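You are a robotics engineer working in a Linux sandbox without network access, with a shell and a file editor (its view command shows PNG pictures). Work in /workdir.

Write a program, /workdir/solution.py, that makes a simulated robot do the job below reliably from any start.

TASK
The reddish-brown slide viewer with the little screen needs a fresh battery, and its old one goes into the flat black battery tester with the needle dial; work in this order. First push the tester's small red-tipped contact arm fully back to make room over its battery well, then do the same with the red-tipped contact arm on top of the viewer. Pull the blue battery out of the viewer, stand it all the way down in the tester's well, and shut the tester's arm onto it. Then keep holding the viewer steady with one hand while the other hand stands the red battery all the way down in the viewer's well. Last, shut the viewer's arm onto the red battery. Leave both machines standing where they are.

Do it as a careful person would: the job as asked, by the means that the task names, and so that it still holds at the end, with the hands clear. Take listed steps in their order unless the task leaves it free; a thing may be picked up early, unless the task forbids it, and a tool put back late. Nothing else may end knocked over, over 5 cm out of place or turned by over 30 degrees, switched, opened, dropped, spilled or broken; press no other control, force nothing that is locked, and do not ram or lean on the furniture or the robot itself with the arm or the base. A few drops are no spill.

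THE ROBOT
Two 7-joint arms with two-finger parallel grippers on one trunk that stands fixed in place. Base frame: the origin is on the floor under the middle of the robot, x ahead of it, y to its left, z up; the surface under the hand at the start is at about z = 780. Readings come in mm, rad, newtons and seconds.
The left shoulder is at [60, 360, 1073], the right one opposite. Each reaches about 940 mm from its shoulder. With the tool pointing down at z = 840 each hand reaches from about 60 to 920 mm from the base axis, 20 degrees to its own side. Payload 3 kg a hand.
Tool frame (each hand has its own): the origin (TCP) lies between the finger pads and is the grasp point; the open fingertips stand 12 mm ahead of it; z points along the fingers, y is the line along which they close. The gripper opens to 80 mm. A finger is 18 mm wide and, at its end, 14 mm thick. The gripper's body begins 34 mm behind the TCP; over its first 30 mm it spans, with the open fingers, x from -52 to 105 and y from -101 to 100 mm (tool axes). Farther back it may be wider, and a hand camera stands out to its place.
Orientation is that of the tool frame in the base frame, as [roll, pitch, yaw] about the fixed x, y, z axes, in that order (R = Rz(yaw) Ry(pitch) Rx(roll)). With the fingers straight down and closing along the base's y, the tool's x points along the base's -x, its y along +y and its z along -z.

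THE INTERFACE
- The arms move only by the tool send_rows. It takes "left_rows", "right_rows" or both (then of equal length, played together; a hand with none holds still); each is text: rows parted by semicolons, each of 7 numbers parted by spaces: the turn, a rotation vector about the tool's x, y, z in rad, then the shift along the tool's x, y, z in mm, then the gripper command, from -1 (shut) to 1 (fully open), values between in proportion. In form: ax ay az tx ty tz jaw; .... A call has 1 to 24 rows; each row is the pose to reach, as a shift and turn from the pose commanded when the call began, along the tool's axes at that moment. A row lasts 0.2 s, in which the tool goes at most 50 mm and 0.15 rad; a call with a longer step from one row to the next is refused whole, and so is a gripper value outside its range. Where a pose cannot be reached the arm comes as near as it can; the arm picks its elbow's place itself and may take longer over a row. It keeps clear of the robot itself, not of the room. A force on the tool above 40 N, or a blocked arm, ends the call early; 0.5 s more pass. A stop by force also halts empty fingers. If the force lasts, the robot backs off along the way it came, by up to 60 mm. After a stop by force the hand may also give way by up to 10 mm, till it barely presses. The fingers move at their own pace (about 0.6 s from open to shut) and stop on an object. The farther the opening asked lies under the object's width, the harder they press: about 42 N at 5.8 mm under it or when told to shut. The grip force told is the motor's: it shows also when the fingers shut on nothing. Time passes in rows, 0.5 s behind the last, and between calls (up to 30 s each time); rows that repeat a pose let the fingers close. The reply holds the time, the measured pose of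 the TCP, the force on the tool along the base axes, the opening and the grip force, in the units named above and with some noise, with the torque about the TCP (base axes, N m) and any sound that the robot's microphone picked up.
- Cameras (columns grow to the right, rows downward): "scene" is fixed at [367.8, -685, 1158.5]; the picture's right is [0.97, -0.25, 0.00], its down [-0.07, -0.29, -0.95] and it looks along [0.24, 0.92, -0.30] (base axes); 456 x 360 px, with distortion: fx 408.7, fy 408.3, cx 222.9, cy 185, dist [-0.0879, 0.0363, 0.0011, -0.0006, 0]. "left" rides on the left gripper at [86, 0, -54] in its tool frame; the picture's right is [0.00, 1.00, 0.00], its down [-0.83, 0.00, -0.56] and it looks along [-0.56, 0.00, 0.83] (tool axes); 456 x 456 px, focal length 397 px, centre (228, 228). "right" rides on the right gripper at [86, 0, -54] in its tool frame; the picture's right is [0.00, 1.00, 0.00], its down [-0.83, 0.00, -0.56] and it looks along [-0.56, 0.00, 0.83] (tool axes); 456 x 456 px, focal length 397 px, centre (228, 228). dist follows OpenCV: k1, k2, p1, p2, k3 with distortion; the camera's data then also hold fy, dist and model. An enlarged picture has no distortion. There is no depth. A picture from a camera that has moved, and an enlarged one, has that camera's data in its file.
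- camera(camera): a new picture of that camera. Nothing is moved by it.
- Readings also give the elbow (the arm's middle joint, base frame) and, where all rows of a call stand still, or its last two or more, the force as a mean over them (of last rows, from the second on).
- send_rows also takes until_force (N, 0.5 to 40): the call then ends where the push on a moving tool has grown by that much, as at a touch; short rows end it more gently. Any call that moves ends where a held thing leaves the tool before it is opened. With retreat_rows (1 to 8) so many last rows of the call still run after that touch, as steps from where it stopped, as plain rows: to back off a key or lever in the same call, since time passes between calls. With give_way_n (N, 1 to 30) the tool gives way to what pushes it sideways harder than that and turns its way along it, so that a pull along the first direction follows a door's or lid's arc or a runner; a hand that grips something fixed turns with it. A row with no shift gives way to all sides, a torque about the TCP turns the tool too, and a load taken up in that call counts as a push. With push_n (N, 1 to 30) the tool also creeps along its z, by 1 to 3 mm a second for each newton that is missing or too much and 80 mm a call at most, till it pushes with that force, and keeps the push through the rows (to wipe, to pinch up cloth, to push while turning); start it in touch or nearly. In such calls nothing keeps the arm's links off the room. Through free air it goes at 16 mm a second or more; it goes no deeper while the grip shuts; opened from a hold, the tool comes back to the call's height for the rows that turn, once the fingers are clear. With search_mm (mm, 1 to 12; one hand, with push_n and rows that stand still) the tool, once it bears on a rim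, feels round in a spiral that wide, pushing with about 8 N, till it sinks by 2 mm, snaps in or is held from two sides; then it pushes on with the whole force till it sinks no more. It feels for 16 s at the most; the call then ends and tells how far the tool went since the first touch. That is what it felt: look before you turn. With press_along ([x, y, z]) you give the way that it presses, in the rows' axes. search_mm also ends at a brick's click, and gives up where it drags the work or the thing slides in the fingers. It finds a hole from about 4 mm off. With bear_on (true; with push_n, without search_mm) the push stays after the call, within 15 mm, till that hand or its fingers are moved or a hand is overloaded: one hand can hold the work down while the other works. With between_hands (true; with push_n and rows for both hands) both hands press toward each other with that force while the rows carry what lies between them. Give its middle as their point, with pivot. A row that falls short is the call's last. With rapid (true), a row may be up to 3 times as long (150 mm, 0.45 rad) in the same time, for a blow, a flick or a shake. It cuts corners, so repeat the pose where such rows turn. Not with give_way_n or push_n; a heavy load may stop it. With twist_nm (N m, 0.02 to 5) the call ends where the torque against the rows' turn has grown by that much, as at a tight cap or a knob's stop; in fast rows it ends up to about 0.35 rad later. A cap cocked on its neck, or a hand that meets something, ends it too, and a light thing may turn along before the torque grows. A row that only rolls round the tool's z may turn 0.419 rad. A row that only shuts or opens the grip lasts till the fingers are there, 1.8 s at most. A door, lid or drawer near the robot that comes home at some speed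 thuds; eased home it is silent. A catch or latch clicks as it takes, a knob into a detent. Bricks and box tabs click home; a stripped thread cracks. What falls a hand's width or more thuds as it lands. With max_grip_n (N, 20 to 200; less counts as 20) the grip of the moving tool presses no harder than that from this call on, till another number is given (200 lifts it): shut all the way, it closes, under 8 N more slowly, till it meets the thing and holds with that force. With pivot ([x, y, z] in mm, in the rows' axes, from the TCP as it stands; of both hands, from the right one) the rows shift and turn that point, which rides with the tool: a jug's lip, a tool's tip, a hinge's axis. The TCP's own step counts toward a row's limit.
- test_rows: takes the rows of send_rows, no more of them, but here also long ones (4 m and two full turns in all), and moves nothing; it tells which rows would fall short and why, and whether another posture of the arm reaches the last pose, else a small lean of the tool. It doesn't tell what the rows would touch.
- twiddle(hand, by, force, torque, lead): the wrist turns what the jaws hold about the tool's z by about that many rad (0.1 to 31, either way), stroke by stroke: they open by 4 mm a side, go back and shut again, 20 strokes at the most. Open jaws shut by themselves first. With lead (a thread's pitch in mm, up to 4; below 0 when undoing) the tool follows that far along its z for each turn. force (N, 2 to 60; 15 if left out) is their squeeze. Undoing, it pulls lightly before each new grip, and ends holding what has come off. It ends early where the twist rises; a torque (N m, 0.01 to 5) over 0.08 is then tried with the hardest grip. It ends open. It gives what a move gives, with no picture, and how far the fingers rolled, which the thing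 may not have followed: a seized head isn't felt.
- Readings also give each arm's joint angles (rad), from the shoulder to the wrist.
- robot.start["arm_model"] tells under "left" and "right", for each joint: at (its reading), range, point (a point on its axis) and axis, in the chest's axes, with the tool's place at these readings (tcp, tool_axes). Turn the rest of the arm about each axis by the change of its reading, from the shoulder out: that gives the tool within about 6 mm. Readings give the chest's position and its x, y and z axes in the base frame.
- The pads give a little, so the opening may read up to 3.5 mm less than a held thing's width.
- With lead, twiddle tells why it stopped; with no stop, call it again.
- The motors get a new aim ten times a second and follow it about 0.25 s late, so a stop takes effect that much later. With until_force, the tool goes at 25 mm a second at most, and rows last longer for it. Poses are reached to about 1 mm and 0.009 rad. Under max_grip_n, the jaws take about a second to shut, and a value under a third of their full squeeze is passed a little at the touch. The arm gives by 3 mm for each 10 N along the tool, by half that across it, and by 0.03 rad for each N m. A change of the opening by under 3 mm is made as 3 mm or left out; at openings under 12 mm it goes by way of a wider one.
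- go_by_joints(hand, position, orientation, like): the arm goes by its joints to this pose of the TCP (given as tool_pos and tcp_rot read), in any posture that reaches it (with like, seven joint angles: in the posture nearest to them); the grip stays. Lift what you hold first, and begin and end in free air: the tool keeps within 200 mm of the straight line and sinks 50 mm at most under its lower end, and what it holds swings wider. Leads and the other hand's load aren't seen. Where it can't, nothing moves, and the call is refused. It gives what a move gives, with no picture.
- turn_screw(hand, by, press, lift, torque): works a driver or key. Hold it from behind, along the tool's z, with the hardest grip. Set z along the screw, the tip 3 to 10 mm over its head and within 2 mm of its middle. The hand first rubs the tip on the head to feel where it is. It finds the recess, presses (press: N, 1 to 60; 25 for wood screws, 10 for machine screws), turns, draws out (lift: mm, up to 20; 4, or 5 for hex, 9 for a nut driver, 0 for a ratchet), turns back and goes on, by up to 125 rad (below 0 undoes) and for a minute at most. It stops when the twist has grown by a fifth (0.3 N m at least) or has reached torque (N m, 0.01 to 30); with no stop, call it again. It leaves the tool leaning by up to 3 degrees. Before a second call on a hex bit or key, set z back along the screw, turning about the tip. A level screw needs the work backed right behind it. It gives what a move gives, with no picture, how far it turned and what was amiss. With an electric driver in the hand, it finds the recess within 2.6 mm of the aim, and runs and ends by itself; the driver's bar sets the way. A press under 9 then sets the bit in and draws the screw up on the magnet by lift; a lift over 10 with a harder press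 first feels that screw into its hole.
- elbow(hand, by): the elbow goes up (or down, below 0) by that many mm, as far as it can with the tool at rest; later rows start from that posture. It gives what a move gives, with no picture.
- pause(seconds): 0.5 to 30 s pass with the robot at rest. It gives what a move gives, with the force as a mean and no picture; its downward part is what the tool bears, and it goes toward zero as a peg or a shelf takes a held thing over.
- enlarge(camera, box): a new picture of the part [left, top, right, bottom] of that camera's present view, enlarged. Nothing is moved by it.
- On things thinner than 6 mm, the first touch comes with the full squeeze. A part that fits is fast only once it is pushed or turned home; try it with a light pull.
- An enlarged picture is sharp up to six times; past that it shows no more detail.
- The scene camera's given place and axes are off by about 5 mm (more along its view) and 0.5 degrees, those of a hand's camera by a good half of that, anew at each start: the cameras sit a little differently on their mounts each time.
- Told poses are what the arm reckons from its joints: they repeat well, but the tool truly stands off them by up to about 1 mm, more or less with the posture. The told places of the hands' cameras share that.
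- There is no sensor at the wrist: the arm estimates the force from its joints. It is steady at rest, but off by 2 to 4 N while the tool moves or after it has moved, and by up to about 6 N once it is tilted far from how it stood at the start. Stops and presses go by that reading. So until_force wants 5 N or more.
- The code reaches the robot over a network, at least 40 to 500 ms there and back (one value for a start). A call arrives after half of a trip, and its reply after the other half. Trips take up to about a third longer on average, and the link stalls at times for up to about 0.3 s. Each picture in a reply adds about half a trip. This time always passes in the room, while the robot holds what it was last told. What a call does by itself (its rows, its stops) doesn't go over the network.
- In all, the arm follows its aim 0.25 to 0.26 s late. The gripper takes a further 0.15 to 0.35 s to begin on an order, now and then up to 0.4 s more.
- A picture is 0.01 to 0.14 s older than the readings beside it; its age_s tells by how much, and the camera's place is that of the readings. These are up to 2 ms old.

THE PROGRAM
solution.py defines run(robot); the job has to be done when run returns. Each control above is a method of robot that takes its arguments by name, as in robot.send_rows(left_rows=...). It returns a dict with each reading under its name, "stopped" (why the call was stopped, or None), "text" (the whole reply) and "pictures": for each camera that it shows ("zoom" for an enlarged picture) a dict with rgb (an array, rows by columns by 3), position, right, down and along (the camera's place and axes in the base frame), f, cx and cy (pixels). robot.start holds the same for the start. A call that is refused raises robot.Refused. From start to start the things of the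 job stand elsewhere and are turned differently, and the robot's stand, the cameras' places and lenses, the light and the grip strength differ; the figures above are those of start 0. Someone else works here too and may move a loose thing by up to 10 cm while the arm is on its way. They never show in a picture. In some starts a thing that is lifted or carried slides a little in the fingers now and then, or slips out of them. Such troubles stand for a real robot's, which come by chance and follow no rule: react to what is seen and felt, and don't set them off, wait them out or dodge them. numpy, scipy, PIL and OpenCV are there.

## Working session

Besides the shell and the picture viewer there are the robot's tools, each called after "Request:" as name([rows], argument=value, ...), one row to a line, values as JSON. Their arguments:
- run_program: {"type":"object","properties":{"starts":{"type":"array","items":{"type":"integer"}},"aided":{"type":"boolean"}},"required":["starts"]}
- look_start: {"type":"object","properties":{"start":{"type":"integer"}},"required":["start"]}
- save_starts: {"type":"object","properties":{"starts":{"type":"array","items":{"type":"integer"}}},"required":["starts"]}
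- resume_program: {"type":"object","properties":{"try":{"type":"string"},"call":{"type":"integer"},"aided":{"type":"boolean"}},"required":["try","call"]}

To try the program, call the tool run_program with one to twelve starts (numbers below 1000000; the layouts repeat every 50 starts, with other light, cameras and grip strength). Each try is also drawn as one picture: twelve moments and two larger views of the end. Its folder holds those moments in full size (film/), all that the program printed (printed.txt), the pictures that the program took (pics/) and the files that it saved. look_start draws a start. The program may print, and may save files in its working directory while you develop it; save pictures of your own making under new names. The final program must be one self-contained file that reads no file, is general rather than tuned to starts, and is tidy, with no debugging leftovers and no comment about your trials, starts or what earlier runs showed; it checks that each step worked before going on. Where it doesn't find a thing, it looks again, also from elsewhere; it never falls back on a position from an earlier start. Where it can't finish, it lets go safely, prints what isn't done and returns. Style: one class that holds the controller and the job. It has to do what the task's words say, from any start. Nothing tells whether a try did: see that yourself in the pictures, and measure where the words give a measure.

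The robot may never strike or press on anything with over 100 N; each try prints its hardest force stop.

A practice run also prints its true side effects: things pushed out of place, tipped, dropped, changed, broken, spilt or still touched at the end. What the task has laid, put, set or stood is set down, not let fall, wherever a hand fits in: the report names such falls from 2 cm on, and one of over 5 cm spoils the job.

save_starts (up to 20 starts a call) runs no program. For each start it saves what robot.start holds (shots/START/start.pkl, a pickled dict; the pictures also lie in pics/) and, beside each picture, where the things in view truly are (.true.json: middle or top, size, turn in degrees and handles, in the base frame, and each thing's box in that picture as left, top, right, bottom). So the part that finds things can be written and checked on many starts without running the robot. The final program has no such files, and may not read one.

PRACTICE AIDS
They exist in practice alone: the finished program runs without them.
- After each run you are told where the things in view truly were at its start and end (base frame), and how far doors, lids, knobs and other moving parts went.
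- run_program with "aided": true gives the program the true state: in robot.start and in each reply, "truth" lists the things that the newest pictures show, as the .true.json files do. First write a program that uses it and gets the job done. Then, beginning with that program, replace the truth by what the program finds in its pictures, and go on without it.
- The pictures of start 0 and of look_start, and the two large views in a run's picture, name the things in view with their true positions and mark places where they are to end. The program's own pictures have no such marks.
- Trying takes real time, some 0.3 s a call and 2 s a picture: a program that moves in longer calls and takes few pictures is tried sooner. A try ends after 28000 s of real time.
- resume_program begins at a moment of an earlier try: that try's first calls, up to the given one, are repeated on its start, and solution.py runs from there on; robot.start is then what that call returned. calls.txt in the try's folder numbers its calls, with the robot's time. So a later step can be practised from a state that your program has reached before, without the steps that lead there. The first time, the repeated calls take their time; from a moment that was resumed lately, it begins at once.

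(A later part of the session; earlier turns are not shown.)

```bash
cd /workdir && cat src/00_head.py src/10_kin.py
```

```text
"""Move a slide viewer's old battery into a battery tester and give the viewer a fresh one.

Lengths are in mm, angles in rad. Each machine has a frame of its own: the origin is on the table
under the middle of its well, X runs along the hinge of its contact arm, away from its body, and Y
points to the post that carries the arm.
"""
import cv2
import numpy as np
from scipy.ndimage import gaussian_filter1d
from scipy.spatial.transform import Rotation

UP = np.array([0.0, 0.0, 1.0])
HANDS = ("left", "right")
OTHER = {"left": "right", "right": "left"}
SIDE = {"left": 1, "right": -1}
TABLE = 780.0

BODY = {"tester": ((-105, -45, 0), (25, 35, 40)), "viewer": ((-105, -60, 0), (23, 25, 75))}
CONTROL = {"tester": ((-83, -39, 40), (-41, -11, 52)), "viewer": ((-20, -88, 16), (20, -60, 56))}
TOP = {"tester": 40.0, "viewer": 75.0}
FLOOR = {"tester": 15.0, "viewer": 45.0}
CELL_RADIUS, CELL_LENGTH = 13.0, 50.0
GRIP_HEIGHT = 45.5
POST_Y = 20.4
TIP_NEAR, TIP_FAR = 28.0, 41.5
ARM_SHUT, ARM_OPEN = np.radians(1.8), np.radians(100)
FINGER_END = np.array([(x, y, 12.0) for x in (-9, 9) for y in (-14, 14)])
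ARM_SURFACE = np.array([(x, y, 5) for x in range(-8, 9) for y in np.linspace(TIP_NEAR, TIP_FAR, 14)]
                       + [(x, y, 2) for x in (-5, 0, 5) for y in range(8, 28, 3)])
CELL_GAP = 38.0
CAMERA_PLACE, CAMERA_TILT = np.array([86.0, 0.0, -54.0]), 0.598
HOLD_FORCE = 18.0
GRIPS = np.array([(lean, spin) for lean in (0.03, 0.15, 0.3, 0.45, 0.6) for spin in (np.pi, 0)])
# Ranges of (skew, lean, half turns of spin, place along the battery, cost), and how many to draw from each.
LYING_GRIPS = [((-0.5, 0.86, 1, 43, 0), (0.5, 0.92, 1, 43, 0), 100), ((-0.5, 0.4, 0, 40, 12), (0.5, 0.5, 0, 40, 12), 100),
               ((-1.6, -0.9, 0, 25, 50), (1.6, 0.9, 1, 25, 50), 600)]

# A tint weighs the red, green and blue of a picture; marks are rectangles on a machine's top.
BRIGHT, SILVER = np.full(3, 1 / 3), np.array([-0.7, 0, 1])
TINT = {"red": np.array([1.0, -1, 0]), "blue": np.array([-1.0, 0, 1])}
VIVID = {"red": 0.4, "blue": 0.25}
PAINT = {"tester": -BRIGHT, "viewer": np.array([1.0, -2, 1])}
WELL_MARKS = [((-14.5, -14.5), (14.5, 14.5), -BRIGHT), ((-9.1, -21.6), (9.1, -15.4), BRIGHT)]
MARKS = {"tester": WELL_MARKS + [((-97, -5), (-27, 29), BRIGHT), ((-89.7, 20.1), (-34.3, 25.4), -BRIGHT)],
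         "viewer": WELL_MARKS + [((-92, -3.4), (-36.1, 3.4), -BRIGHT)]}
LABEL_FOOT, LABEL_HEAD, CAP, OUTLINE = 3.0, 36.9, 47.8, 12.65
TIP_CORNERS = np.array([(x, y, z) for x in (-8, 8) for y in (28, 41) for z in (-0.4, 3.8)])
GRID = 2.5
LOOKOUTS = [("right", 590, -190), ("left", 590, 140), ("right", 440, -330), ("left", 440, 260), ("right", 450, -30),
            ("right", 700, -300), ("left", 700, 30), ("right", 540, -500), ("left", 600, 400)]
NUDGES = [(0, 0, 0), (0, 1.3, 0), (0, -1.3, 0), (1.3, 0, 0), (-1.3, 0, 0), (0, 2.6, 0), (0, -2.6, 0)]


def about_z(angle):
    return Rotation.from_euler("z", angle).as_matrix()


def attitude(heading, lean, spin):
    """Tool axes, fingers down, wrist leaning toward heading; spin 0 puts the camera on that side."""
    angles = np.stack(np.broadcast_arrays(heading, np.pi + lean, np.pi + spin), -1)
    return Rotation.from_euler("ZYZ", angles.reshape(-1, 3)).as_matrix().reshape(angles.shape[:-1] + (3, 3))


def combinations(*values):
    """Every combination of the given values, one a row."""
    return np.stack(np.meshgrid(*values, indexing="ij"), -1).reshape(-1, len(values))


def grip_offset(turns):
    """From the TCP to the foot of a standing battery held by its head; a leaning hand stands back a little."""
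    forward = turns[..., 2] * [1, 1, 0]
    return 8 * forward - GRIP_HEIGHT * UP


def hinge(name):
    return np.array([0.0, POST_Y, FLOOR[name] + CELL_LENGTH])


def arm_axes(angle):
    """Rows: along the hinge, along the contact arm, and the way it opens (machine frame)."""
    return np.array([[1, 0, 0], [0, -np.cos(angle), np.sin(angle)], [0, np.sin(angle), np.cos(angle)]])


def ball_gaps(centres, radii, others, other_radii):
    """Least gap between each set of balls in centres (..., n, 3) and all the other balls."""
    middle = others.reshape(-1, 3).mean(0)
    a, b = (centres - middle).astype("f4"), (others.reshape(-1, 3) - middle).astype("f4")
    squares = a.reshape(-1, 3) @ (-2 * b.T)
    squares += (b * b).sum(1)
    squares += (a * a).sum(-1).reshape(-1, 1)
    spans = np.sqrt(np.maximum(squares, 0, out=squares), out=squares)
    spans -= np.resize(other_radii, len(b)).astype("f4")
    return (spans.min(1).reshape(a.shape[:-1]) - radii).min(-1)




def cheapest(ways):
    return sorted(ways, key=lambda way: way["cost"])


def favour(ways, others):
    """The ways, of which those are made dear that share their hand and grip with none of the others."""
    shared = {(way["hand"], *way["grip"]) for way in others}
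    return [dict(way, cost=way["cost"] + 40 * ((way["hand"], *way["grip"]) not in shared)) for way in ways]


def strokes(corners, tint, spacing=None):
    """A line through the corners as strokes (start, end, tint); the tint is stronger on their left."""
    corners = np.array(corners, float)
    if spacing:
        counts = np.ceil(np.linalg.norm(np.diff(corners, axis=0), axis=1) / spacing).astype(int)
        corners = np.vstack([np.linspace(a, b, n, endpoint=False) for a, b, n in zip(corners, corners[1:], counts)]
                            + [corners[-1]])
    return np.stack([corners[:-1], corners[1:], np.tile(tint, (len(corners) - 1, 1))], 1)


def placed(figure, origin, axes):
    return np.concatenate([origin + figure[:, :2] @ axes.T, figure[:, 2:]], 1)


def top_figure(name, spacing):
    """The outlines of the marks on a machine's top, in its own frame."""
    z = TOP[name]
    return np.vstack([strokes([(a, b, z), (c, b, z), (c, d, z), (a, d, z), (a, b, z)], tint, spacing)
                      for (a, b), (c, d), tint in MARKS[name]])


def cell_axes(pose):
    """A battery's pose is (x, y, z of its middle, heading, tilt); the third of these axes points to its head."""
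    return Rotation.from_euler("ZY", pose[3:]).as_matrix()


def cell_pose(foot, axis):
    return np.r_[foot + axis * CELL_LENGTH / 2, np.arctan2(axis[1], axis[0]), np.arccos(np.clip(axis[2], -1, 1))]


def cell_ends(pose):
    """A battery's foot and the direction to its head."""
    axis = cell_axes(pose)[:, 2]
    return pose[:3] - axis * CELL_LENGTH / 2, axis


def cell_figure(colour, pose, eye):
    """The outlines of a battery's label and silver head as seen from eye."""
    axes, foot = cell_axes(pose), cell_ends(pose)[0]
    x, y, z = (eye - foot) @ axes
    half = np.arccos(min(CELL_RADIUS / np.hypot(x, y), 0.99))
    far = 2 * np.pi - half if z > CAP else -half

    def line(corners, counts, tint):
        angle, height = np.vstack([np.linspace(a, b, n, endpoint=False) for a, b, n in zip(corners, corners[1:], counts)]
                                  + [corners[-1]]).T
        angle = angle + np.arctan2(y, x)
        return strokes(np.c_[OUTLINE * np.cos(angle), OUTLINE * np.sin(angle), height], tint)

    label = [(-half, LABEL_FOOT), (half, LABEL_FOOT), (half, LABEL_HEAD), (-half, LABEL_HEAD), (-half, LABEL_FOOT)]
    head = [(half, LABEL_HEAD), (half, CAP), (far, CAP), (far, LABEL_HEAD)]
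    return placed(np.vstack([line(label, (14, 10, 14, 10), TINT[colour]), line(head, (3, 14, 3), SILVER)]), foot, axes)


def sample(image, pixels):
    maps = pixels.reshape(-1, pixels.shape[-2], 2).astype("f4")
    return cv2.remap(image, maps, None, cv2.INTER_LINEAR, borderMode=cv2.BORDER_REPLICATE).reshape(pixels.shape[:-1] + (3,))


def across(ends):
    """Middles of strokes in a picture, and the directions to their left."""
    way = ends[..., 1, :] - ends[..., 0, :]
    return ends.mean(-2), way[..., ::-1] * [1, -1] / (np.linalg.norm(way, axis=-1, keepdims=True) + 1e-9)


def solve(misfits, trust, values, prior, spread, tolerance):
    """Robust least squares: values within about spread of prior at which the misfits, in pixels, vanish."""
    for _ in range(5):
        now = misfits(values)
        slopes = np.stack([(misfits(values + 1e-3 * step) - now) * 1e3 for step in np.diag(spread)])
        weighted = slopes * trust / (1 + (now / tolerance) ** 2) ** 2
        pull = weighted @ now + (values - prior) / np.maximum(spread, 1e-6)
        values = values - spread * np.linalg.solve(weighted @ slopes.T + np.eye(len(values)), pull)
    return values


def trusted(fit, shown=25, share=0.55):
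    return fit["shown"] >= shown and fit["share"] >= share
class BatterySwap:
    def __init__(self, robot):
        self.robot = robot
        self.state = robot.start
        self.random = np.random.default_rng(1)
        self.chain = {hand: self.read_chain(hand) for hand in HANDS}
        self.aim = {hand: self.tool(hand) for hand in HANDS}
        self.jaw = {hand: 1.0 for hand in HANDS}
        self.rest = {hand: self.reach(hand, np.array([[380, 470 * SIDE[hand], 1080]]),
                                      attitude([np.pi], 0, 0))[0][0] for hand in HANDS}
        self.table = TABLE
        self.mount = {hand: np.zeros(6) for hand in HANDS}
        self.machine = {}
        self.angle = {"tester": 0.0, "viewer": ARM_SHUT}
        self.loaded = {"tester": None, "viewer": "blue"}
        self.loose = {}
        self.carried = {hand: None for hand in HANDS}
        self.holding = None

    # ---------------------------------------------------------------- kinematics

    def read_chain(self, hand):
        model = self.state["arm_model"][hand]
        axes, origin = np.array(self.state["chest axes"]), np.array(self.state["chest position"])
        axis = np.array(model["axis"]) @ axes
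        axis /= np.linalg.norm(axis, axis=1, keepdims=True)
        limits = np.array(model["range"]) + [0.16, -0.16]
        limits[3, 0] = 0.62
        return dict(at=np.array(model["at"]), low=limits[:, 0], high=limits[:, 1], axis=axis,
                    cross=np.cross(np.eye(3), axis[:, None]), point=np.array(model["point"]) @ axes + origin,
                    tcp=np.array(model["tcp"]) @ axes + origin,
                    tool=Rotation.from_matrix((np.array(model["tool_axes"]) @ axes).T).as_matrix())

    def forward(self, hand, joints):
        """Points and axes of the joints, the TCP and the tool axes for postures (n, 7)."""
        chain = self.chain[hand]
        turn, shift, points, axes = np.eye(3)[None], np.zeros((len(joints), 3)), [], []
        for j, cross in enumerate(chain["cross"]):
            points.append(turn @ chain["point"][j] + shift)
            angle = (joints[:, j] - chain["at"][j])[:, None, None]
            turn = turn @ (np.eye(3) + np.sin(angle) * cross + (1 - np.cos(angle)) * (cross @ cross))
            axes.append(turn @ chain["axis"][j])
            shift = points[-1] - turn @ chain["point"][j]
        return np.stack(points, 1), np.stack(axes, 1), turn @ chain["tcp"] + shift, turn @ chain["tool"]

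    def reach(self, hand, places, turns, joints=None, variety=0.0):
        """Postures for n tool poses, and which of the poses they attain; variety scatters elbow and wrist."""
        chain = self.chain[hand]
        if joints is None:
            way = places - chain["point"][0]
            joints = np.tile([0, 0.4, 0, 1.7, 0, 1.0, 0], (len(places), 1))
            joints[:, 0] = -SIDE[hand] * np.arctan2(way[:, 1], way[:, 0])
            swivel, roll = variety * self.random.normal(size=(2, len(places)))
            joints += np.outer(swivel, [-0.8, 0, 1, 0, 0, 0, 0]) + np.outer(roll, [0, 0, 0, 0, 2, 0, 0])
            _, axes, _, tool = self.forward(hand, joints)
            rest = tool.transpose(0, 2, 1) @ turns
            roll = np.arctan2(rest[:, 1, 0] - rest[:, 0, 1], rest[:, 0, 0] + rest[:, 1, 1])
            middle = (chain["low"][6] + chain["high"][6]) / 2
            joints[:, 6] = (roll * np.sum(axes[:, 6] * tool[:, :, 2], 1) - middle + np.pi) % (2 * np.pi) + middle - np.pi
        joints, busy = np.clip(joints, chain["low"], chain["high"]), np.arange(len(places))
        for _ in range(25):
            if not len(busy):
                break
            points, axes, tcp, tool = self.forward(hand, joints[busy])
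            twist = Rotation.from_matrix(turns[busy] @ tool.transpose(0, 2, 1)).as_rotvec()
            error = np.hstack([(places[busy] - tcp) / 300, twist])
            motion = np.concatenate([np.cross(axes, tcp[:, None] - points) / 300, axes], 2)
            step = motion @ np.linalg.solve(motion.transpose(0, 2, 1) @ motion + 0.002 * np.eye(6), error[..., None])
            step = step[..., 0] * np.minimum(1, 0.4 / (np.abs(step).max(1) + 1e-9))
            short = np.abs(error).max(1) > 0.002
            busy = busy[short]
            joints[busy] = np.clip(joints[busy] + step[short], chain["low"], chain["high"])
        return joints, ~np.isin(np.arange(len(places)), busy)

    # ---------------------------------------------------------------- clearances

    def balls(self, hand, joints, gap=0.0, load=None):
        """Balls that cover the arm at postures (n, 7); the first eight are the fingers and their load."""
        side = SIDE[hand]
        parts = [(0, k * (gap / 2 + y), z, r) for k in (-1, 1) for y, z, r in ((7, 3, 11), (12, -14, 12), (16, -27, 12))]
        parts += [(*(load[0] + load[1] * along), 16) if load else (0, 0, 0, 5) for along in (12, 36)]
        parts += [(x, y, -42, 9) for x in (-11, 11) for y in np.linspace(-92, 92, 12)]
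        parts += [(0, y, z, 24) for y in np.linspace(-80, 80, 7) for z in (-59, -84)]
        parts += [(-40, y, z, 14) for y in (-6, 6) for z in (-55, -74)]
        parts += [(45, 0, -84, 12), (65, 0, -75, 12), (92, 0, -64, 26), (0, side * 64, -130, 31), (0, -side * 76, -114, 26)]
        parts += [(0, 0, z, r) for z, r in ((-125, 47), (-160, 50), (-200, 52), (-245, 52))]
        parts = np.array(parts, float)
        points, axes, tcp, tool = self.forward(hand, joints)
        shoulder, upper, elbow, wrist = points[:, 0], points[:, 2], points[:, 3], points[:, 4]
        along, across = side * axes[:, 4], -side * axes[:, 5]
        links = [(wrist + along * a + across * b, r) for a, b, r in (
            (0, 0, 62), (0, 45, 62), (0, 92, 60), (70, 80, 48), (130, 65, 48), (190, 35, 55), (250, 0, 62),
            (310, 0, 65), (370, 0, 65))]
        links += [(elbow + axes[:, 3] * k, 66) for k in (-50, 50)]
        links += [(shoulder + (upper - shoulder) * k, 70) for k in (0.3, 0.6, 0.9)]
        centres = np.concatenate([parts[:, :3] @ tool.transpose(0, 2, 1) + tcp[:, None],
                                  np.stack([centre for centre, _ in links], 1)], 1)
        return centres, np.r_[parts[:, 3], [radius for _, radius in links]]

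    def present_balls(self, hand, joints=None):
        joints = self.joints(hand)[None] if joints is None else joints
        return self.balls(hand, joints, self.state[hand + "_gripper_width"], self.carried[hand])

    def frame(self, name):
        return self.machine[name][:3], about_z(self.machine[name][3])

    def boxes(self):
        """What stands on the table, as (owner, part, origin, axes, low corner, high corner)."""
        found = []
        for name in self.machine:
            origin, axes = self.frame(name)
            pivot = hinge(name)
            parts = {"body": BODY[name], "control": CONTROL[name], "post": ((-9, 17, 0), (9, 24, pivot[2] + 4))}
            if self.loaded[name]:
                parts["cell"] = ((-13, -13, 0), (13, 13, pivot[2]))
            found += [(name, part, origin, axes, *corners) for part, corners in parts.items()]
            found.append((name, "arm", origin + axes @ pivot, axes @ arm_axes(self.angle[name]).T,
                          (-8, 0, 0), (8, TIP_FAR, 6)))
        return found + [(colour, "cell", pose[:3], cell_axes(pose), (-15, -15, -25), (15, 15, 27))
                        for colour, pose in self.loose.items()]

    def room_gaps(self, centres, radii, touched=lambda owner, part: False):
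        """Least gap to the room for each set of balls; the fingers may meet the parts that touched names."""
        crowded = np.interp(centres[..., 0] + radii / 2, [770, 785, 850, 860, 920, 960], [0, 55, 55, 85, 85, 260])
        crowded = np.maximum(crowded, np.interp(np.abs(centres[..., 1]), [400, 440], [0, 35]))
        gaps = centres[..., 2] - self.table - crowded
        if touched("table", "top"):
            gaps[..., :8] = np.inf
        gaps = np.minimum(gaps, np.hypot(centres[..., 0], centres[..., 1]) - 130)
        for owner, part, origin, axes, low, high in self.boxes():
            first = 8 if touched(owner, part) else 0
            local = (centres[..., first:, :] - origin) @ axes
            outside = np.linalg.norm(local - np.clip(local, low, high), axis=-1)
            gaps[..., first:] = np.minimum(gaps[..., first:], outside)
        return (gaps - radii).min(-1)
```

```bash
cd /workdir && cat src/20_plan.py src/30_move.py
```

```text
    # ---------------------------------------------------------------- planning

    def feasible(self, hand, turns, paths, costs, touched, variety, gap=0.0, **notes):
        """The ways (fixed tool axes, a path that starts in free air) that the hand can follow, cheapest first."""
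        keep, joints, postures, balls = np.arange(len(turns)), None, [], []
        rooms = np.full(len(turns), np.inf)
        for k in range(paths.shape[1]):
            joints, good = self.reach(hand, paths[keep, k], turns[keep], joints, variety)
            centres, radii = self.balls(hand, joints, gap)
            rooms = np.minimum(rooms, self.room_gaps(centres, radii, touched))
            good &= rooms > 2
            postures, balls = [p[good] for p in postures + [joints]], [b[good] for b in balls + [centres]]
            keep, joints, rooms = keep[good], joints[good], rooms[good]
        chain = self.chain[hand]
        slack = np.min([np.minimum(p - chain["low"], chain["high"] - p).min(1) for p in postures], 0)
        costs = (costs[keep] + 0.5 * np.maximum(12 - rooms, 0) + 25 * np.maximum(0.2 - slack, 0)
                 + 2 * joints[:, 2] ** 2 + joints[:, 4] ** 2)
        return [dict(hand=hand, turn=turns[keep[i]], path=paths[keep[i]], joints=postures[0][i], cost=costs[i],
                     balls=np.stack([b[i] for b in balls]), radii=radii,
                     **{key: values[keep[i]] for key, values in notes.items()}) for i in np.argsort(costs)]

    def nearby(self, ways):
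        """The ways, made dearer by how far their arm has to go to reach them."""
        return [dict(way, cost=way["cost"] + np.abs(way["joints"] - self.joints(way["hand"])).sum()) for way in ways]

    def ways_to_hold(self, name, hand, effort):
        """Ways to press the shut fingertips on a free patch of the machine's top."""
        origin, axes = self.frame(name)
        low, high = np.array(BODY[name], float)[:, :2]
        spots = np.clip(self.random.uniform(low, high, (3000 * effort, 2)), low + 11, high - 11)
        slot = (name == "viewer") & (np.abs(spots[:, 1]) < 8)
        spots = spots[~slot & ((spots[:, 0] < -35) | (spots[:, 1] < -35))]
        heading, lean = self.random.uniform((0, 0.15), (2 * np.pi, 1.35), (len(spots), 2)).T
        turns = attitude(heading, lean, self.random.choice([0, np.pi], len(spots)))
        edge = 12 * turns[:, :, 2] - 9 * turns[:, :, 0] * np.sign(turns[:, 2:, 0])
        places = origin + np.c_[spots, np.full(len(spots), TOP[name])] @ axes.T - edge
        costs = 4 * lean ** 2 + 0.06 * np.abs(spots - (low + high) / 2).sum(1)
        return self.feasible(hand, turns, np.stack([places + 50 * UP, places], 1), costs,
                             lambda owner, part: (owner, part) == (name, "body"), 0.2 * effort ** 0.7, name=np.full(len(spots), name))

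    def push_place(self, name, turn, angle, anchor, spot, opening):
        """TCP at which the shut fingertips meet the arm, their anchor over spot (all in the machine frame)."""
        axes = arm_axes(angle)
        away = axes[2] * (-1 if opening else 1)
        place = hinge(name) + np.r_[spot, 0] @ axes - anchor
        surface = ARM_SURFACE * [1, 1, 0 if opening else 1] + [0, 0, 0.5]
        starts, way = (hinge(name) + surface @ axes - place) @ turn, away @ turn + 1e-9
        bounds = (np.array([[-9, -14, -12], [9, 14, 12]])[:, None] - starts) / way
        enter, leave = bounds.min(0).max(1), bounds.max(0).min(1)
        return place - away * enter[enter < leave].min()

    def opening_path(self, name, turn):
        """TCP places that bring a fingertip corner under the arm's tip and carry it back to its stop."""
        corners = FINGER_END @ turn.T
        anchor = corners[np.argmax(corners[:, 1] + corners[:, 2])]
        outward = -turn[:, 2] * [1, 1, 0] / np.hypot(*turn[:2, 2])
        bearing = np.degrees(np.arctan2(outward[0], -outward[1]))
        across = np.sign(bearing) * np.interp(abs(bearing), [0, 20, 45, 70, 90], [14, 9, 6.5, 4.5, 3])
        sweep = []
        for angle in np.linspace(self.angle[name], ARM_OPEN + 0.06, 10):
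            deeper = 3 * np.clip(angle / 0.4, 0, 1)
            sweep.append(self.push_place(name, turn, angle, anchor, (across - np.sign(across) * deeper, 36 - deeper), True))
        entry = sweep[0] - 6 * arm_axes(self.angle[name])[2]
        entry[2] = max(entry[2], TOP[name] + 3 - corners[:, 2].min())
        aside = entry + 14 * outward
        return np.array([aside + 65 * UP - 15 * turn[:, 2], aside, entry] + sweep[1:])

    def shutting_path(self, name, turn):
        """TCP places that bring the fingertips behind the arm and carry it down onto the battery."""
        corners = FINGER_END @ turn.T
        weights = np.exp(-(corners[:, 1] + corners[:, 2]) / 4)
        anchor = weights @ corners / weights.sum()
        sweep = [self.push_place(name, turn, angle, anchor, (0, 32 + 3 * np.cos(angle)), False)
                 for angle in np.linspace(self.angle[name], ARM_SHUT, 10)]
        behind = sweep[0] + 7 * arm_axes(self.angle[name])[2]
        return np.array([behind + 50 * UP, behind + 20 * UP, behind] + sweep[1:])

    def ways_to_swing(self, name, opening, effort):
        """Ways for either hand to push the contact arm open or shut."""
        origin, axes = self.frame(name)
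        leans = (0.45, 1.05) if opening else (0.03, 0.7)
        bearing, lean = self.random.uniform((-2.1, leans[0]), (2.1, leans[1]), (100 * effort, 2)).T
        spin = self.random.choice([0, np.pi], len(lean))
        local = attitude(bearing - np.pi / 2, lean, spin)
        make = self.opening_path if opening else self.shutting_path
        paths = origin + np.array([make(name, turn) for turn in local]) @ axes.T
        costs = 4 * (spin == 0) + 8 * np.abs(lean - (0.7 if opening else 0.25))
        return [way for hand in HANDS for way in self.feasible(
            hand, axes @ local, paths[:, [0, 1, 2, 5, 8, 11]], costs,
            lambda owner, part: owner == name and part != "control", 0.15 * effort ** 0.7)]

    def ways_at_well(self, name, effort):
        """Ways to have the fingers round the head of a battery that stands in the well; the carried one, if any."""
        origin, axes = self.frame(name)
        carrier, grips = self.carrier(), GRIPS
        if carrier:
            foot, axis = self.carried[carrier]
            if -foot @ axis < GRIP_HEIGHT - 4:
                return []
            lean = np.arctan2(axis[0], -axis[2])
            grips = np.array([(lean, np.pi), (-lean, 0)])
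        grips = np.tile(grips, (90 * effort // len(grips), 1))
        lean, spin = grips.T
        skew = self.random.uniform(-0.44, 0.44, len(grips))
        turns = axes @ attitude(skew - np.pi / 2, lean, spin)
        places = origin + FLOOR[name] * UP - (turns @ foot if carrier else grip_offset(turns))
        costs = 25 * skew ** 2 + 8 * np.abs(lean - 0.25) + 2 * (spin == 0)
        ways = [way for hand in ([carrier] if carrier else HANDS) for way in self.feasible(
            hand, turns, places[:, None] + np.outer([85, 40, 0], UP), costs,
            lambda owner, part: owner == name and part != "control", 0.15 * effort ** 0.7, CELL_GAP, grip=grips)]
        return self.nearby(ways) if carrier else ways

    def ways_to_pick(self, colour, effort):
        """Ways to grip a loose battery: by its head if it stands, else so that it can be stood up or at least moved."""
        pose = self.loose[colour]
        foot, axis = cell_ends(pose)
        if axis[2] > 0.5:
            grips = np.tile(GRIPS, (40 * effort, 1))
            turns = attitude(self.random.uniform(0, 2 * np.pi, len(grips)), *grips.T)
            places, costs, gaps = foot - grip_offset(turns), np.zeros(len(grips)), self.random.choice([40, 56], len(grips))
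        else:
            skew, lean, spin, along, costs = np.vstack([self.random.uniform(low, high, (count * effort, 5))
                                                        for low, high, count in LYING_GRIPS]).T
            grips = np.c_[lean, np.pi * np.round(spin)]
            turns, places = attitude(pose[3] + skew, *grips.T), foot + np.outer(along, axis) + 4 * UP
            costs = costs + 30 * np.sin(2 * skew) ** 2 + 15 * np.abs(skew)
            gaps = np.array([40, 56, 72])[np.digitize(np.abs(skew) + self.random.uniform(0, 0.3, len(skew)), (0.2, 0.75))]
        return [dict(way, gap=gap) for hand in HANDS for gap in set(gaps) for mine in [gaps == gap] for way in self.feasible(
            hand, turns[mine], places[mine, None] + np.outer([85, 40, 0], UP), costs[mine] + 6 * (gap == 40),
            lambda owner, part: owner in (colour, "table"), 0.1 * effort, gap, grip=grips[mine])]

    def ways_to_set_down(self, hand):
        """Ways to put the carried battery on a free patch of the table, upright if the grip allows it."""
        foot, axis = self.carried[hand]
        x, y, heading, lying = self.random.uniform((450, -250, 0, 0), (620, 250, 2 * np.pi, 1), (700, 4)).T
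        lying, lean = (lying < 0.3) | (abs(axis[1]) > 0.5), np.arctan2(axis[0], -axis[2])
        turns = attitude(heading, (lean - np.copysign(np.pi / 2, lean) * lying) * (abs(axis[1]) < 0.5), np.pi)
        spots = np.c_[x, y, self.table + CELL_RADIUS * lying]
        room = self.room_gaps(spots[:, None], np.zeros(1), lambda owner, part: owner == "table")
        costs = 0.02 * np.abs(y) + 0.3 * np.maximum(120 - room, 0) + lying * (50 + 8 * (turns @ axis)[:, 0])
        return cheapest(self.nearby(self.feasible(hand, turns, (spots - turns @ foot)[:, None] + np.outer([85, 40, 0], UP),
                                                  costs, lambda owner, part: owner == "table", 0.15, 72, lying=lying)))

    def pair_up(self, name, ways_for):
        """The best of the ways together with a hold of the other hand that leaves it room, or (None, None)."""
        best, chosen = np.inf, (None, None)
        for effort in (1, 5):
            holds = {}
            for way in cheapest(ways_for(effort)):
                if way["cost"] >= best:
                    break
                hand = OTHER[way["hand"]]
                if hand not in holds:
                    holds[hand] = self.ways_to_hold(name, hand, effort) + [self.holding] * self.holds(hand, name)
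                options = [hold for hold in holds[hand] if hold["cost"] + way["cost"] < best]
                if not options:
                    continue
                centres, radii = np.stack([hold["balls"][-1] for hold in options]), options[0]["radii"]
                near = np.flatnonzero(ball_gaps(centres[:, ::4], radii[::4], way["balls"][-1], way["radii"]) > 8)
                for i, gap in zip(near, ball_gaps(centres[near], radii, way["balls"], way["radii"])):
                    cost = way["cost"] + options[i]["cost"] + max(28 - gap, 0)
                    if gap > 8 and cost < best:
                        best, chosen = cost, (way, options[i])
            if best < 22:
                break
        return chosen

    # ---------------------------------------------------------------- moving

    def tool(self, hand):
        return (np.array(self.state[hand + "_tool_pos"], float),
                Rotation.from_euler("xyz", self.state[hand + "_tcp_rot"]).as_matrix())

    def joints(self, hand):
        return np.array(self.state[hand + "_joint angles"], float)

    def carrier(self):
        return next((hand for hand in HANDS if self.carried[hand]), None)

    def holds(self, hand, name=None):
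        """Whether the hand bears on a machine, or on the one named."""
        return bool(self.holding) and self.holding["hand"] == hand and name in (None, self.holding["name"])

    def settle_aim(self, hand, reply, place, turn):
        """Keep track of the commanded pose, from which the next rows count. True if the hand got there."""
        self.state = reply
        for side in HANDS:
            if reply[side + "_gripper_width"] < 1.5 * CELL_RADIUS:
                self.carried[side] = None
        reached, axes = self.tool(hand)
        twist = Rotation.from_matrix(axes.T @ turn).magnitude()
        arrived = not reply["stopped"] and np.linalg.norm(reached - place) < 2.5 and twist < 0.03
        self.aim[hand] = (place, turn) if arrived else (reached, axes)
        return arrived

    def follow(self, hand, places, step=40.0, jaw=None, linger=0, **options):
        """Move through the places in straight lines, at most step mm a row. True if the hand got there."""
        start, turn = self.aim[hand]
        self.jaw[hand] = self.jaw[hand] if jaw is None else jaw
        points = [start]
        for place, most in zip(places, np.resize(step, len(places))):
            count = max(1, int(np.ceil(np.linalg.norm(place - points[-1]) / most)))
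            points += list(np.linspace(points[-1], place, count + 1)[1:])
        points = points[1:] + [points[-1]] * linger
        for first in range(0, len(points), 24):
            start, axes = self.aim[hand]
            part = points[first:first + 24]
            twist = Rotation.from_matrix(axes.T @ turn).as_rotvec()
            rows = ";".join(" ".join(f"{value:.4f}" for value in (*twist, *((point - start) @ axes), self.jaw[hand]))
                            for point in part)
            arrived = self.settle_aim(hand, self.robot.send_rows(**{hand + "_rows": rows}, **options), part[-1], turn)
            if self.state["stopped"]:
                return False
        return arrived

    def rise(self, hand, height):
        """Take the tool straight up to a height, slowly at first."""
        place = self.aim[hand][0]
        lift = max(height - place[2], 0)
        return self.follow(hand, place + np.outer([0.4, 1], UP) * lift, step=[9, 25])

    def set_jaw(self, hand, gap):
        if self.jaw[hand] != gap / 40 - 1:
            self.follow(hand, [], jaw=gap / 40 - 1, linger=1)

    def gaps(self, hand, postures):
        """For each posture, the gap to the room and the gap to the other arm."""
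        centres, radii = self.present_balls(hand, postures)
        return np.stack([self.room_gaps(centres, radii), ball_gaps(centres, radii, *self.present_balls(OTHER[hand]))], 1)

    def lifted(self, hand, joints, lifts):
        """The postures with the tool so much higher."""
        _, _, places, turns = self.forward(hand, joints)
        return self.reach(hand, places + np.outer(lifts, UP), turns, joints)[0]

    def route(self, hand, goal):
        """Postures to pass on a free way to the goal posture, or None: straight there, in an arch, or round about."""
        ends = np.array([self.joints(hand), goal])
        end_gaps = self.gaps(hand, ends)
        if end_gaps[1].min() < 1:
            return None

        def free_part(a, b):
            postures = np.linspace(a, b, 3 + int(np.abs(b - a).max() / 0.05))
            from_ends = np.abs(postures[:, None] - ends).max(2)[..., None]
            wanted = np.minimum(28, (end_gaps - 3 + 25 * from_ends).min(1))
            free = np.r_[True, (self.gaps(hand, postures) > wanted).all(1)[1:], False]
            return postures[free.argmin() - 1], free[:-1].all()

        arches = ([ends[0], *self.lifted(hand, ends, [lift, lift]), goal] for lift in (0, 40, 80, 130))
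        passed = next((arch for arch in arches if all(free_part(a, b)[1] for a, b in zip(arch, arch[1:]))), None)
        passed, stops = passed or self.detour(hand, ends, free_part), []
        while len(passed) > 1:
            last = next(i for i in range(len(passed) - 1, 0, -1) if i == 1 or free_part(passed[0], passed[i])[1])
            passed = passed[last:]
            stops.append(passed[0])
        return stops or None

    def detour(self, hand, ends, free_part):
        """Postures that join the two ends, if any are found; a random tree grows from each till they meet."""
        chain, trees = self.chain[hand], ([[ends[0]]], [[ends[1]]])

        def grow(tree, target):
            branch = min(tree, key=lambda branch: np.linalg.norm(branch[-1] - target))
            posture, arrived = free_part(branch[-1], target)
            if arrived or np.abs(posture - branch[-1]).max() > 0:
                tree.append(branch + [posture])
            return arrived

        for turn in range(500):
            near, far = trees[turn % 2], trees[1 - turn % 2]
            tip = near[self.random.integers(len(near))][-1]
            target = tip + self.random.uniform(0, 0.6) * (self.rest[hand] - tip) + self.random.normal(0, 0.15, 7)
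            grow(near, np.clip(target, chain["low"], chain["high"]))
            if grow(far, near[-1][-1]):
                return trees[0][-1] + trees[1][-1][::-1]
        return []

    def hop(self, hand, goal, pose=None):
        """Go to the posture on a straight line in joint space, in parts where the tool would stray or sink."""
        start = self.joints(hand)
        _, _, places, turns = self.forward(hand, np.linspace(start, goal, 11))
        stray = np.linalg.norm(places - np.linspace(places[0], places[-1], 11), axis=1).max()
        if stray > 170 or places[:, 2].min() < places[[0, -1], 2].min() - 35:
            return self.hop(hand, (start + goal) / 2) and self.hop(hand, goal, pose)
        place, turn = pose or (places[-1], turns[-1])
        try:
            reply = self.robot.go_by_joints(hand=hand, position=place.tolist(), like=goal.tolist(),
                                            orientation=Rotation.from_matrix(turn).as_euler("xyz").tolist())
        except self.robot.Refused:
            return False
        return self.settle_aim(hand, reply, place, turn)

    def go(self, hand, goal, pose=None):
        stops = self.route(hand, goal)
        return stops is not None and all(self.hop(hand, stop) for stop in stops[:-1]) and self.hop(hand, goal, pose)

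    def park(self, hand):
        """Take the arm to its own side, the other one first if that one bars the way."""
        if np.abs(self.joints(hand) - self.rest[hand]).max() < 0.2 or self.go(hand, self.rest[hand]):
            return True
        other = OTHER[hand]
        return not self.holds(other) and self.go(other, self.rest[other]) and self.go(hand, self.rest[hand])

    def take_up(self, way):
        """Bring the hand to the start of a way; the other arm is sent aside if it is idle and near, or else in the way."""
        hand, other, pose = way["hand"], OTHER[way["hand"]], (way["path"][0], way["turn"])
        gap = ball_gaps(way["balls"], way["radii"], *self.present_balls(other)).min()
        if self.holds(other):
            return self.go(hand, way["joints"], pose)
        if self.carried[other]:
            roomy = gap > 6
        else:
            roomy = min(gap, self.gaps(hand, np.linspace(self.joints(hand), way["joints"], 10))[1:, 1].min()) > 30
        return roomy and self.go(hand, way["joints"], pose) or self.park(other) and self.go(hand, way["joints"], pose)

    def hold(self, way):
        """Press one hand's fingertips on a machine's top and leave them bearing on it."""
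        hand, name = way["hand"], way["name"]
        self.set_jaw(hand, 0)
        spot = way["path"][-1] - self.machine[name][:3]
        if not (self.take_up(way) and self.check_machine(self.view(hand), name)):
            return False
        spot = spot + self.machine[name][:3]
        self.holding = dict(way, cost=0)
        self.follow(hand, [spot + 20 * UP], step=30)
        self.follow(hand, [spot + 5 * UP, spot - 5 * UP], step=[5, 2.5], until_force=7)
        if abs(self.tool(hand)[0][2] - spot[2]) > 3.5:
            return False
        self.follow(hand, [], linger=4, push_n=HOLD_FORCE, bear_on=True, press_along=(-way["turn"][2]).tolist())
        self.holding["balls"] = self.present_balls(hand)[0]
        return self.still_held()

    def still_held(self):
        return bool(self.holding) and self.state[self.holding["hand"] + "_wrist_force"][2] > 0.4 * HOLD_FORCE

    def let_go(self):
        """Lift the hand that bears on a machine, as far as the other arm leaves room."""
        if self.holding:
            hand, self.holding = self.holding["hand"], None
            self.aim[hand], lifts = self.tool(hand), np.array([20, 30, 40, 50])
            gaps = self.gaps(hand, self.lifted(hand, np.tile(self.joints(hand), (4, 1)), lifts))[:, 1]
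            self.rise(hand, self.aim[hand][0][2] + lifts[np.argmax(np.minimum(gaps, 12) + lifts / 100)])
```

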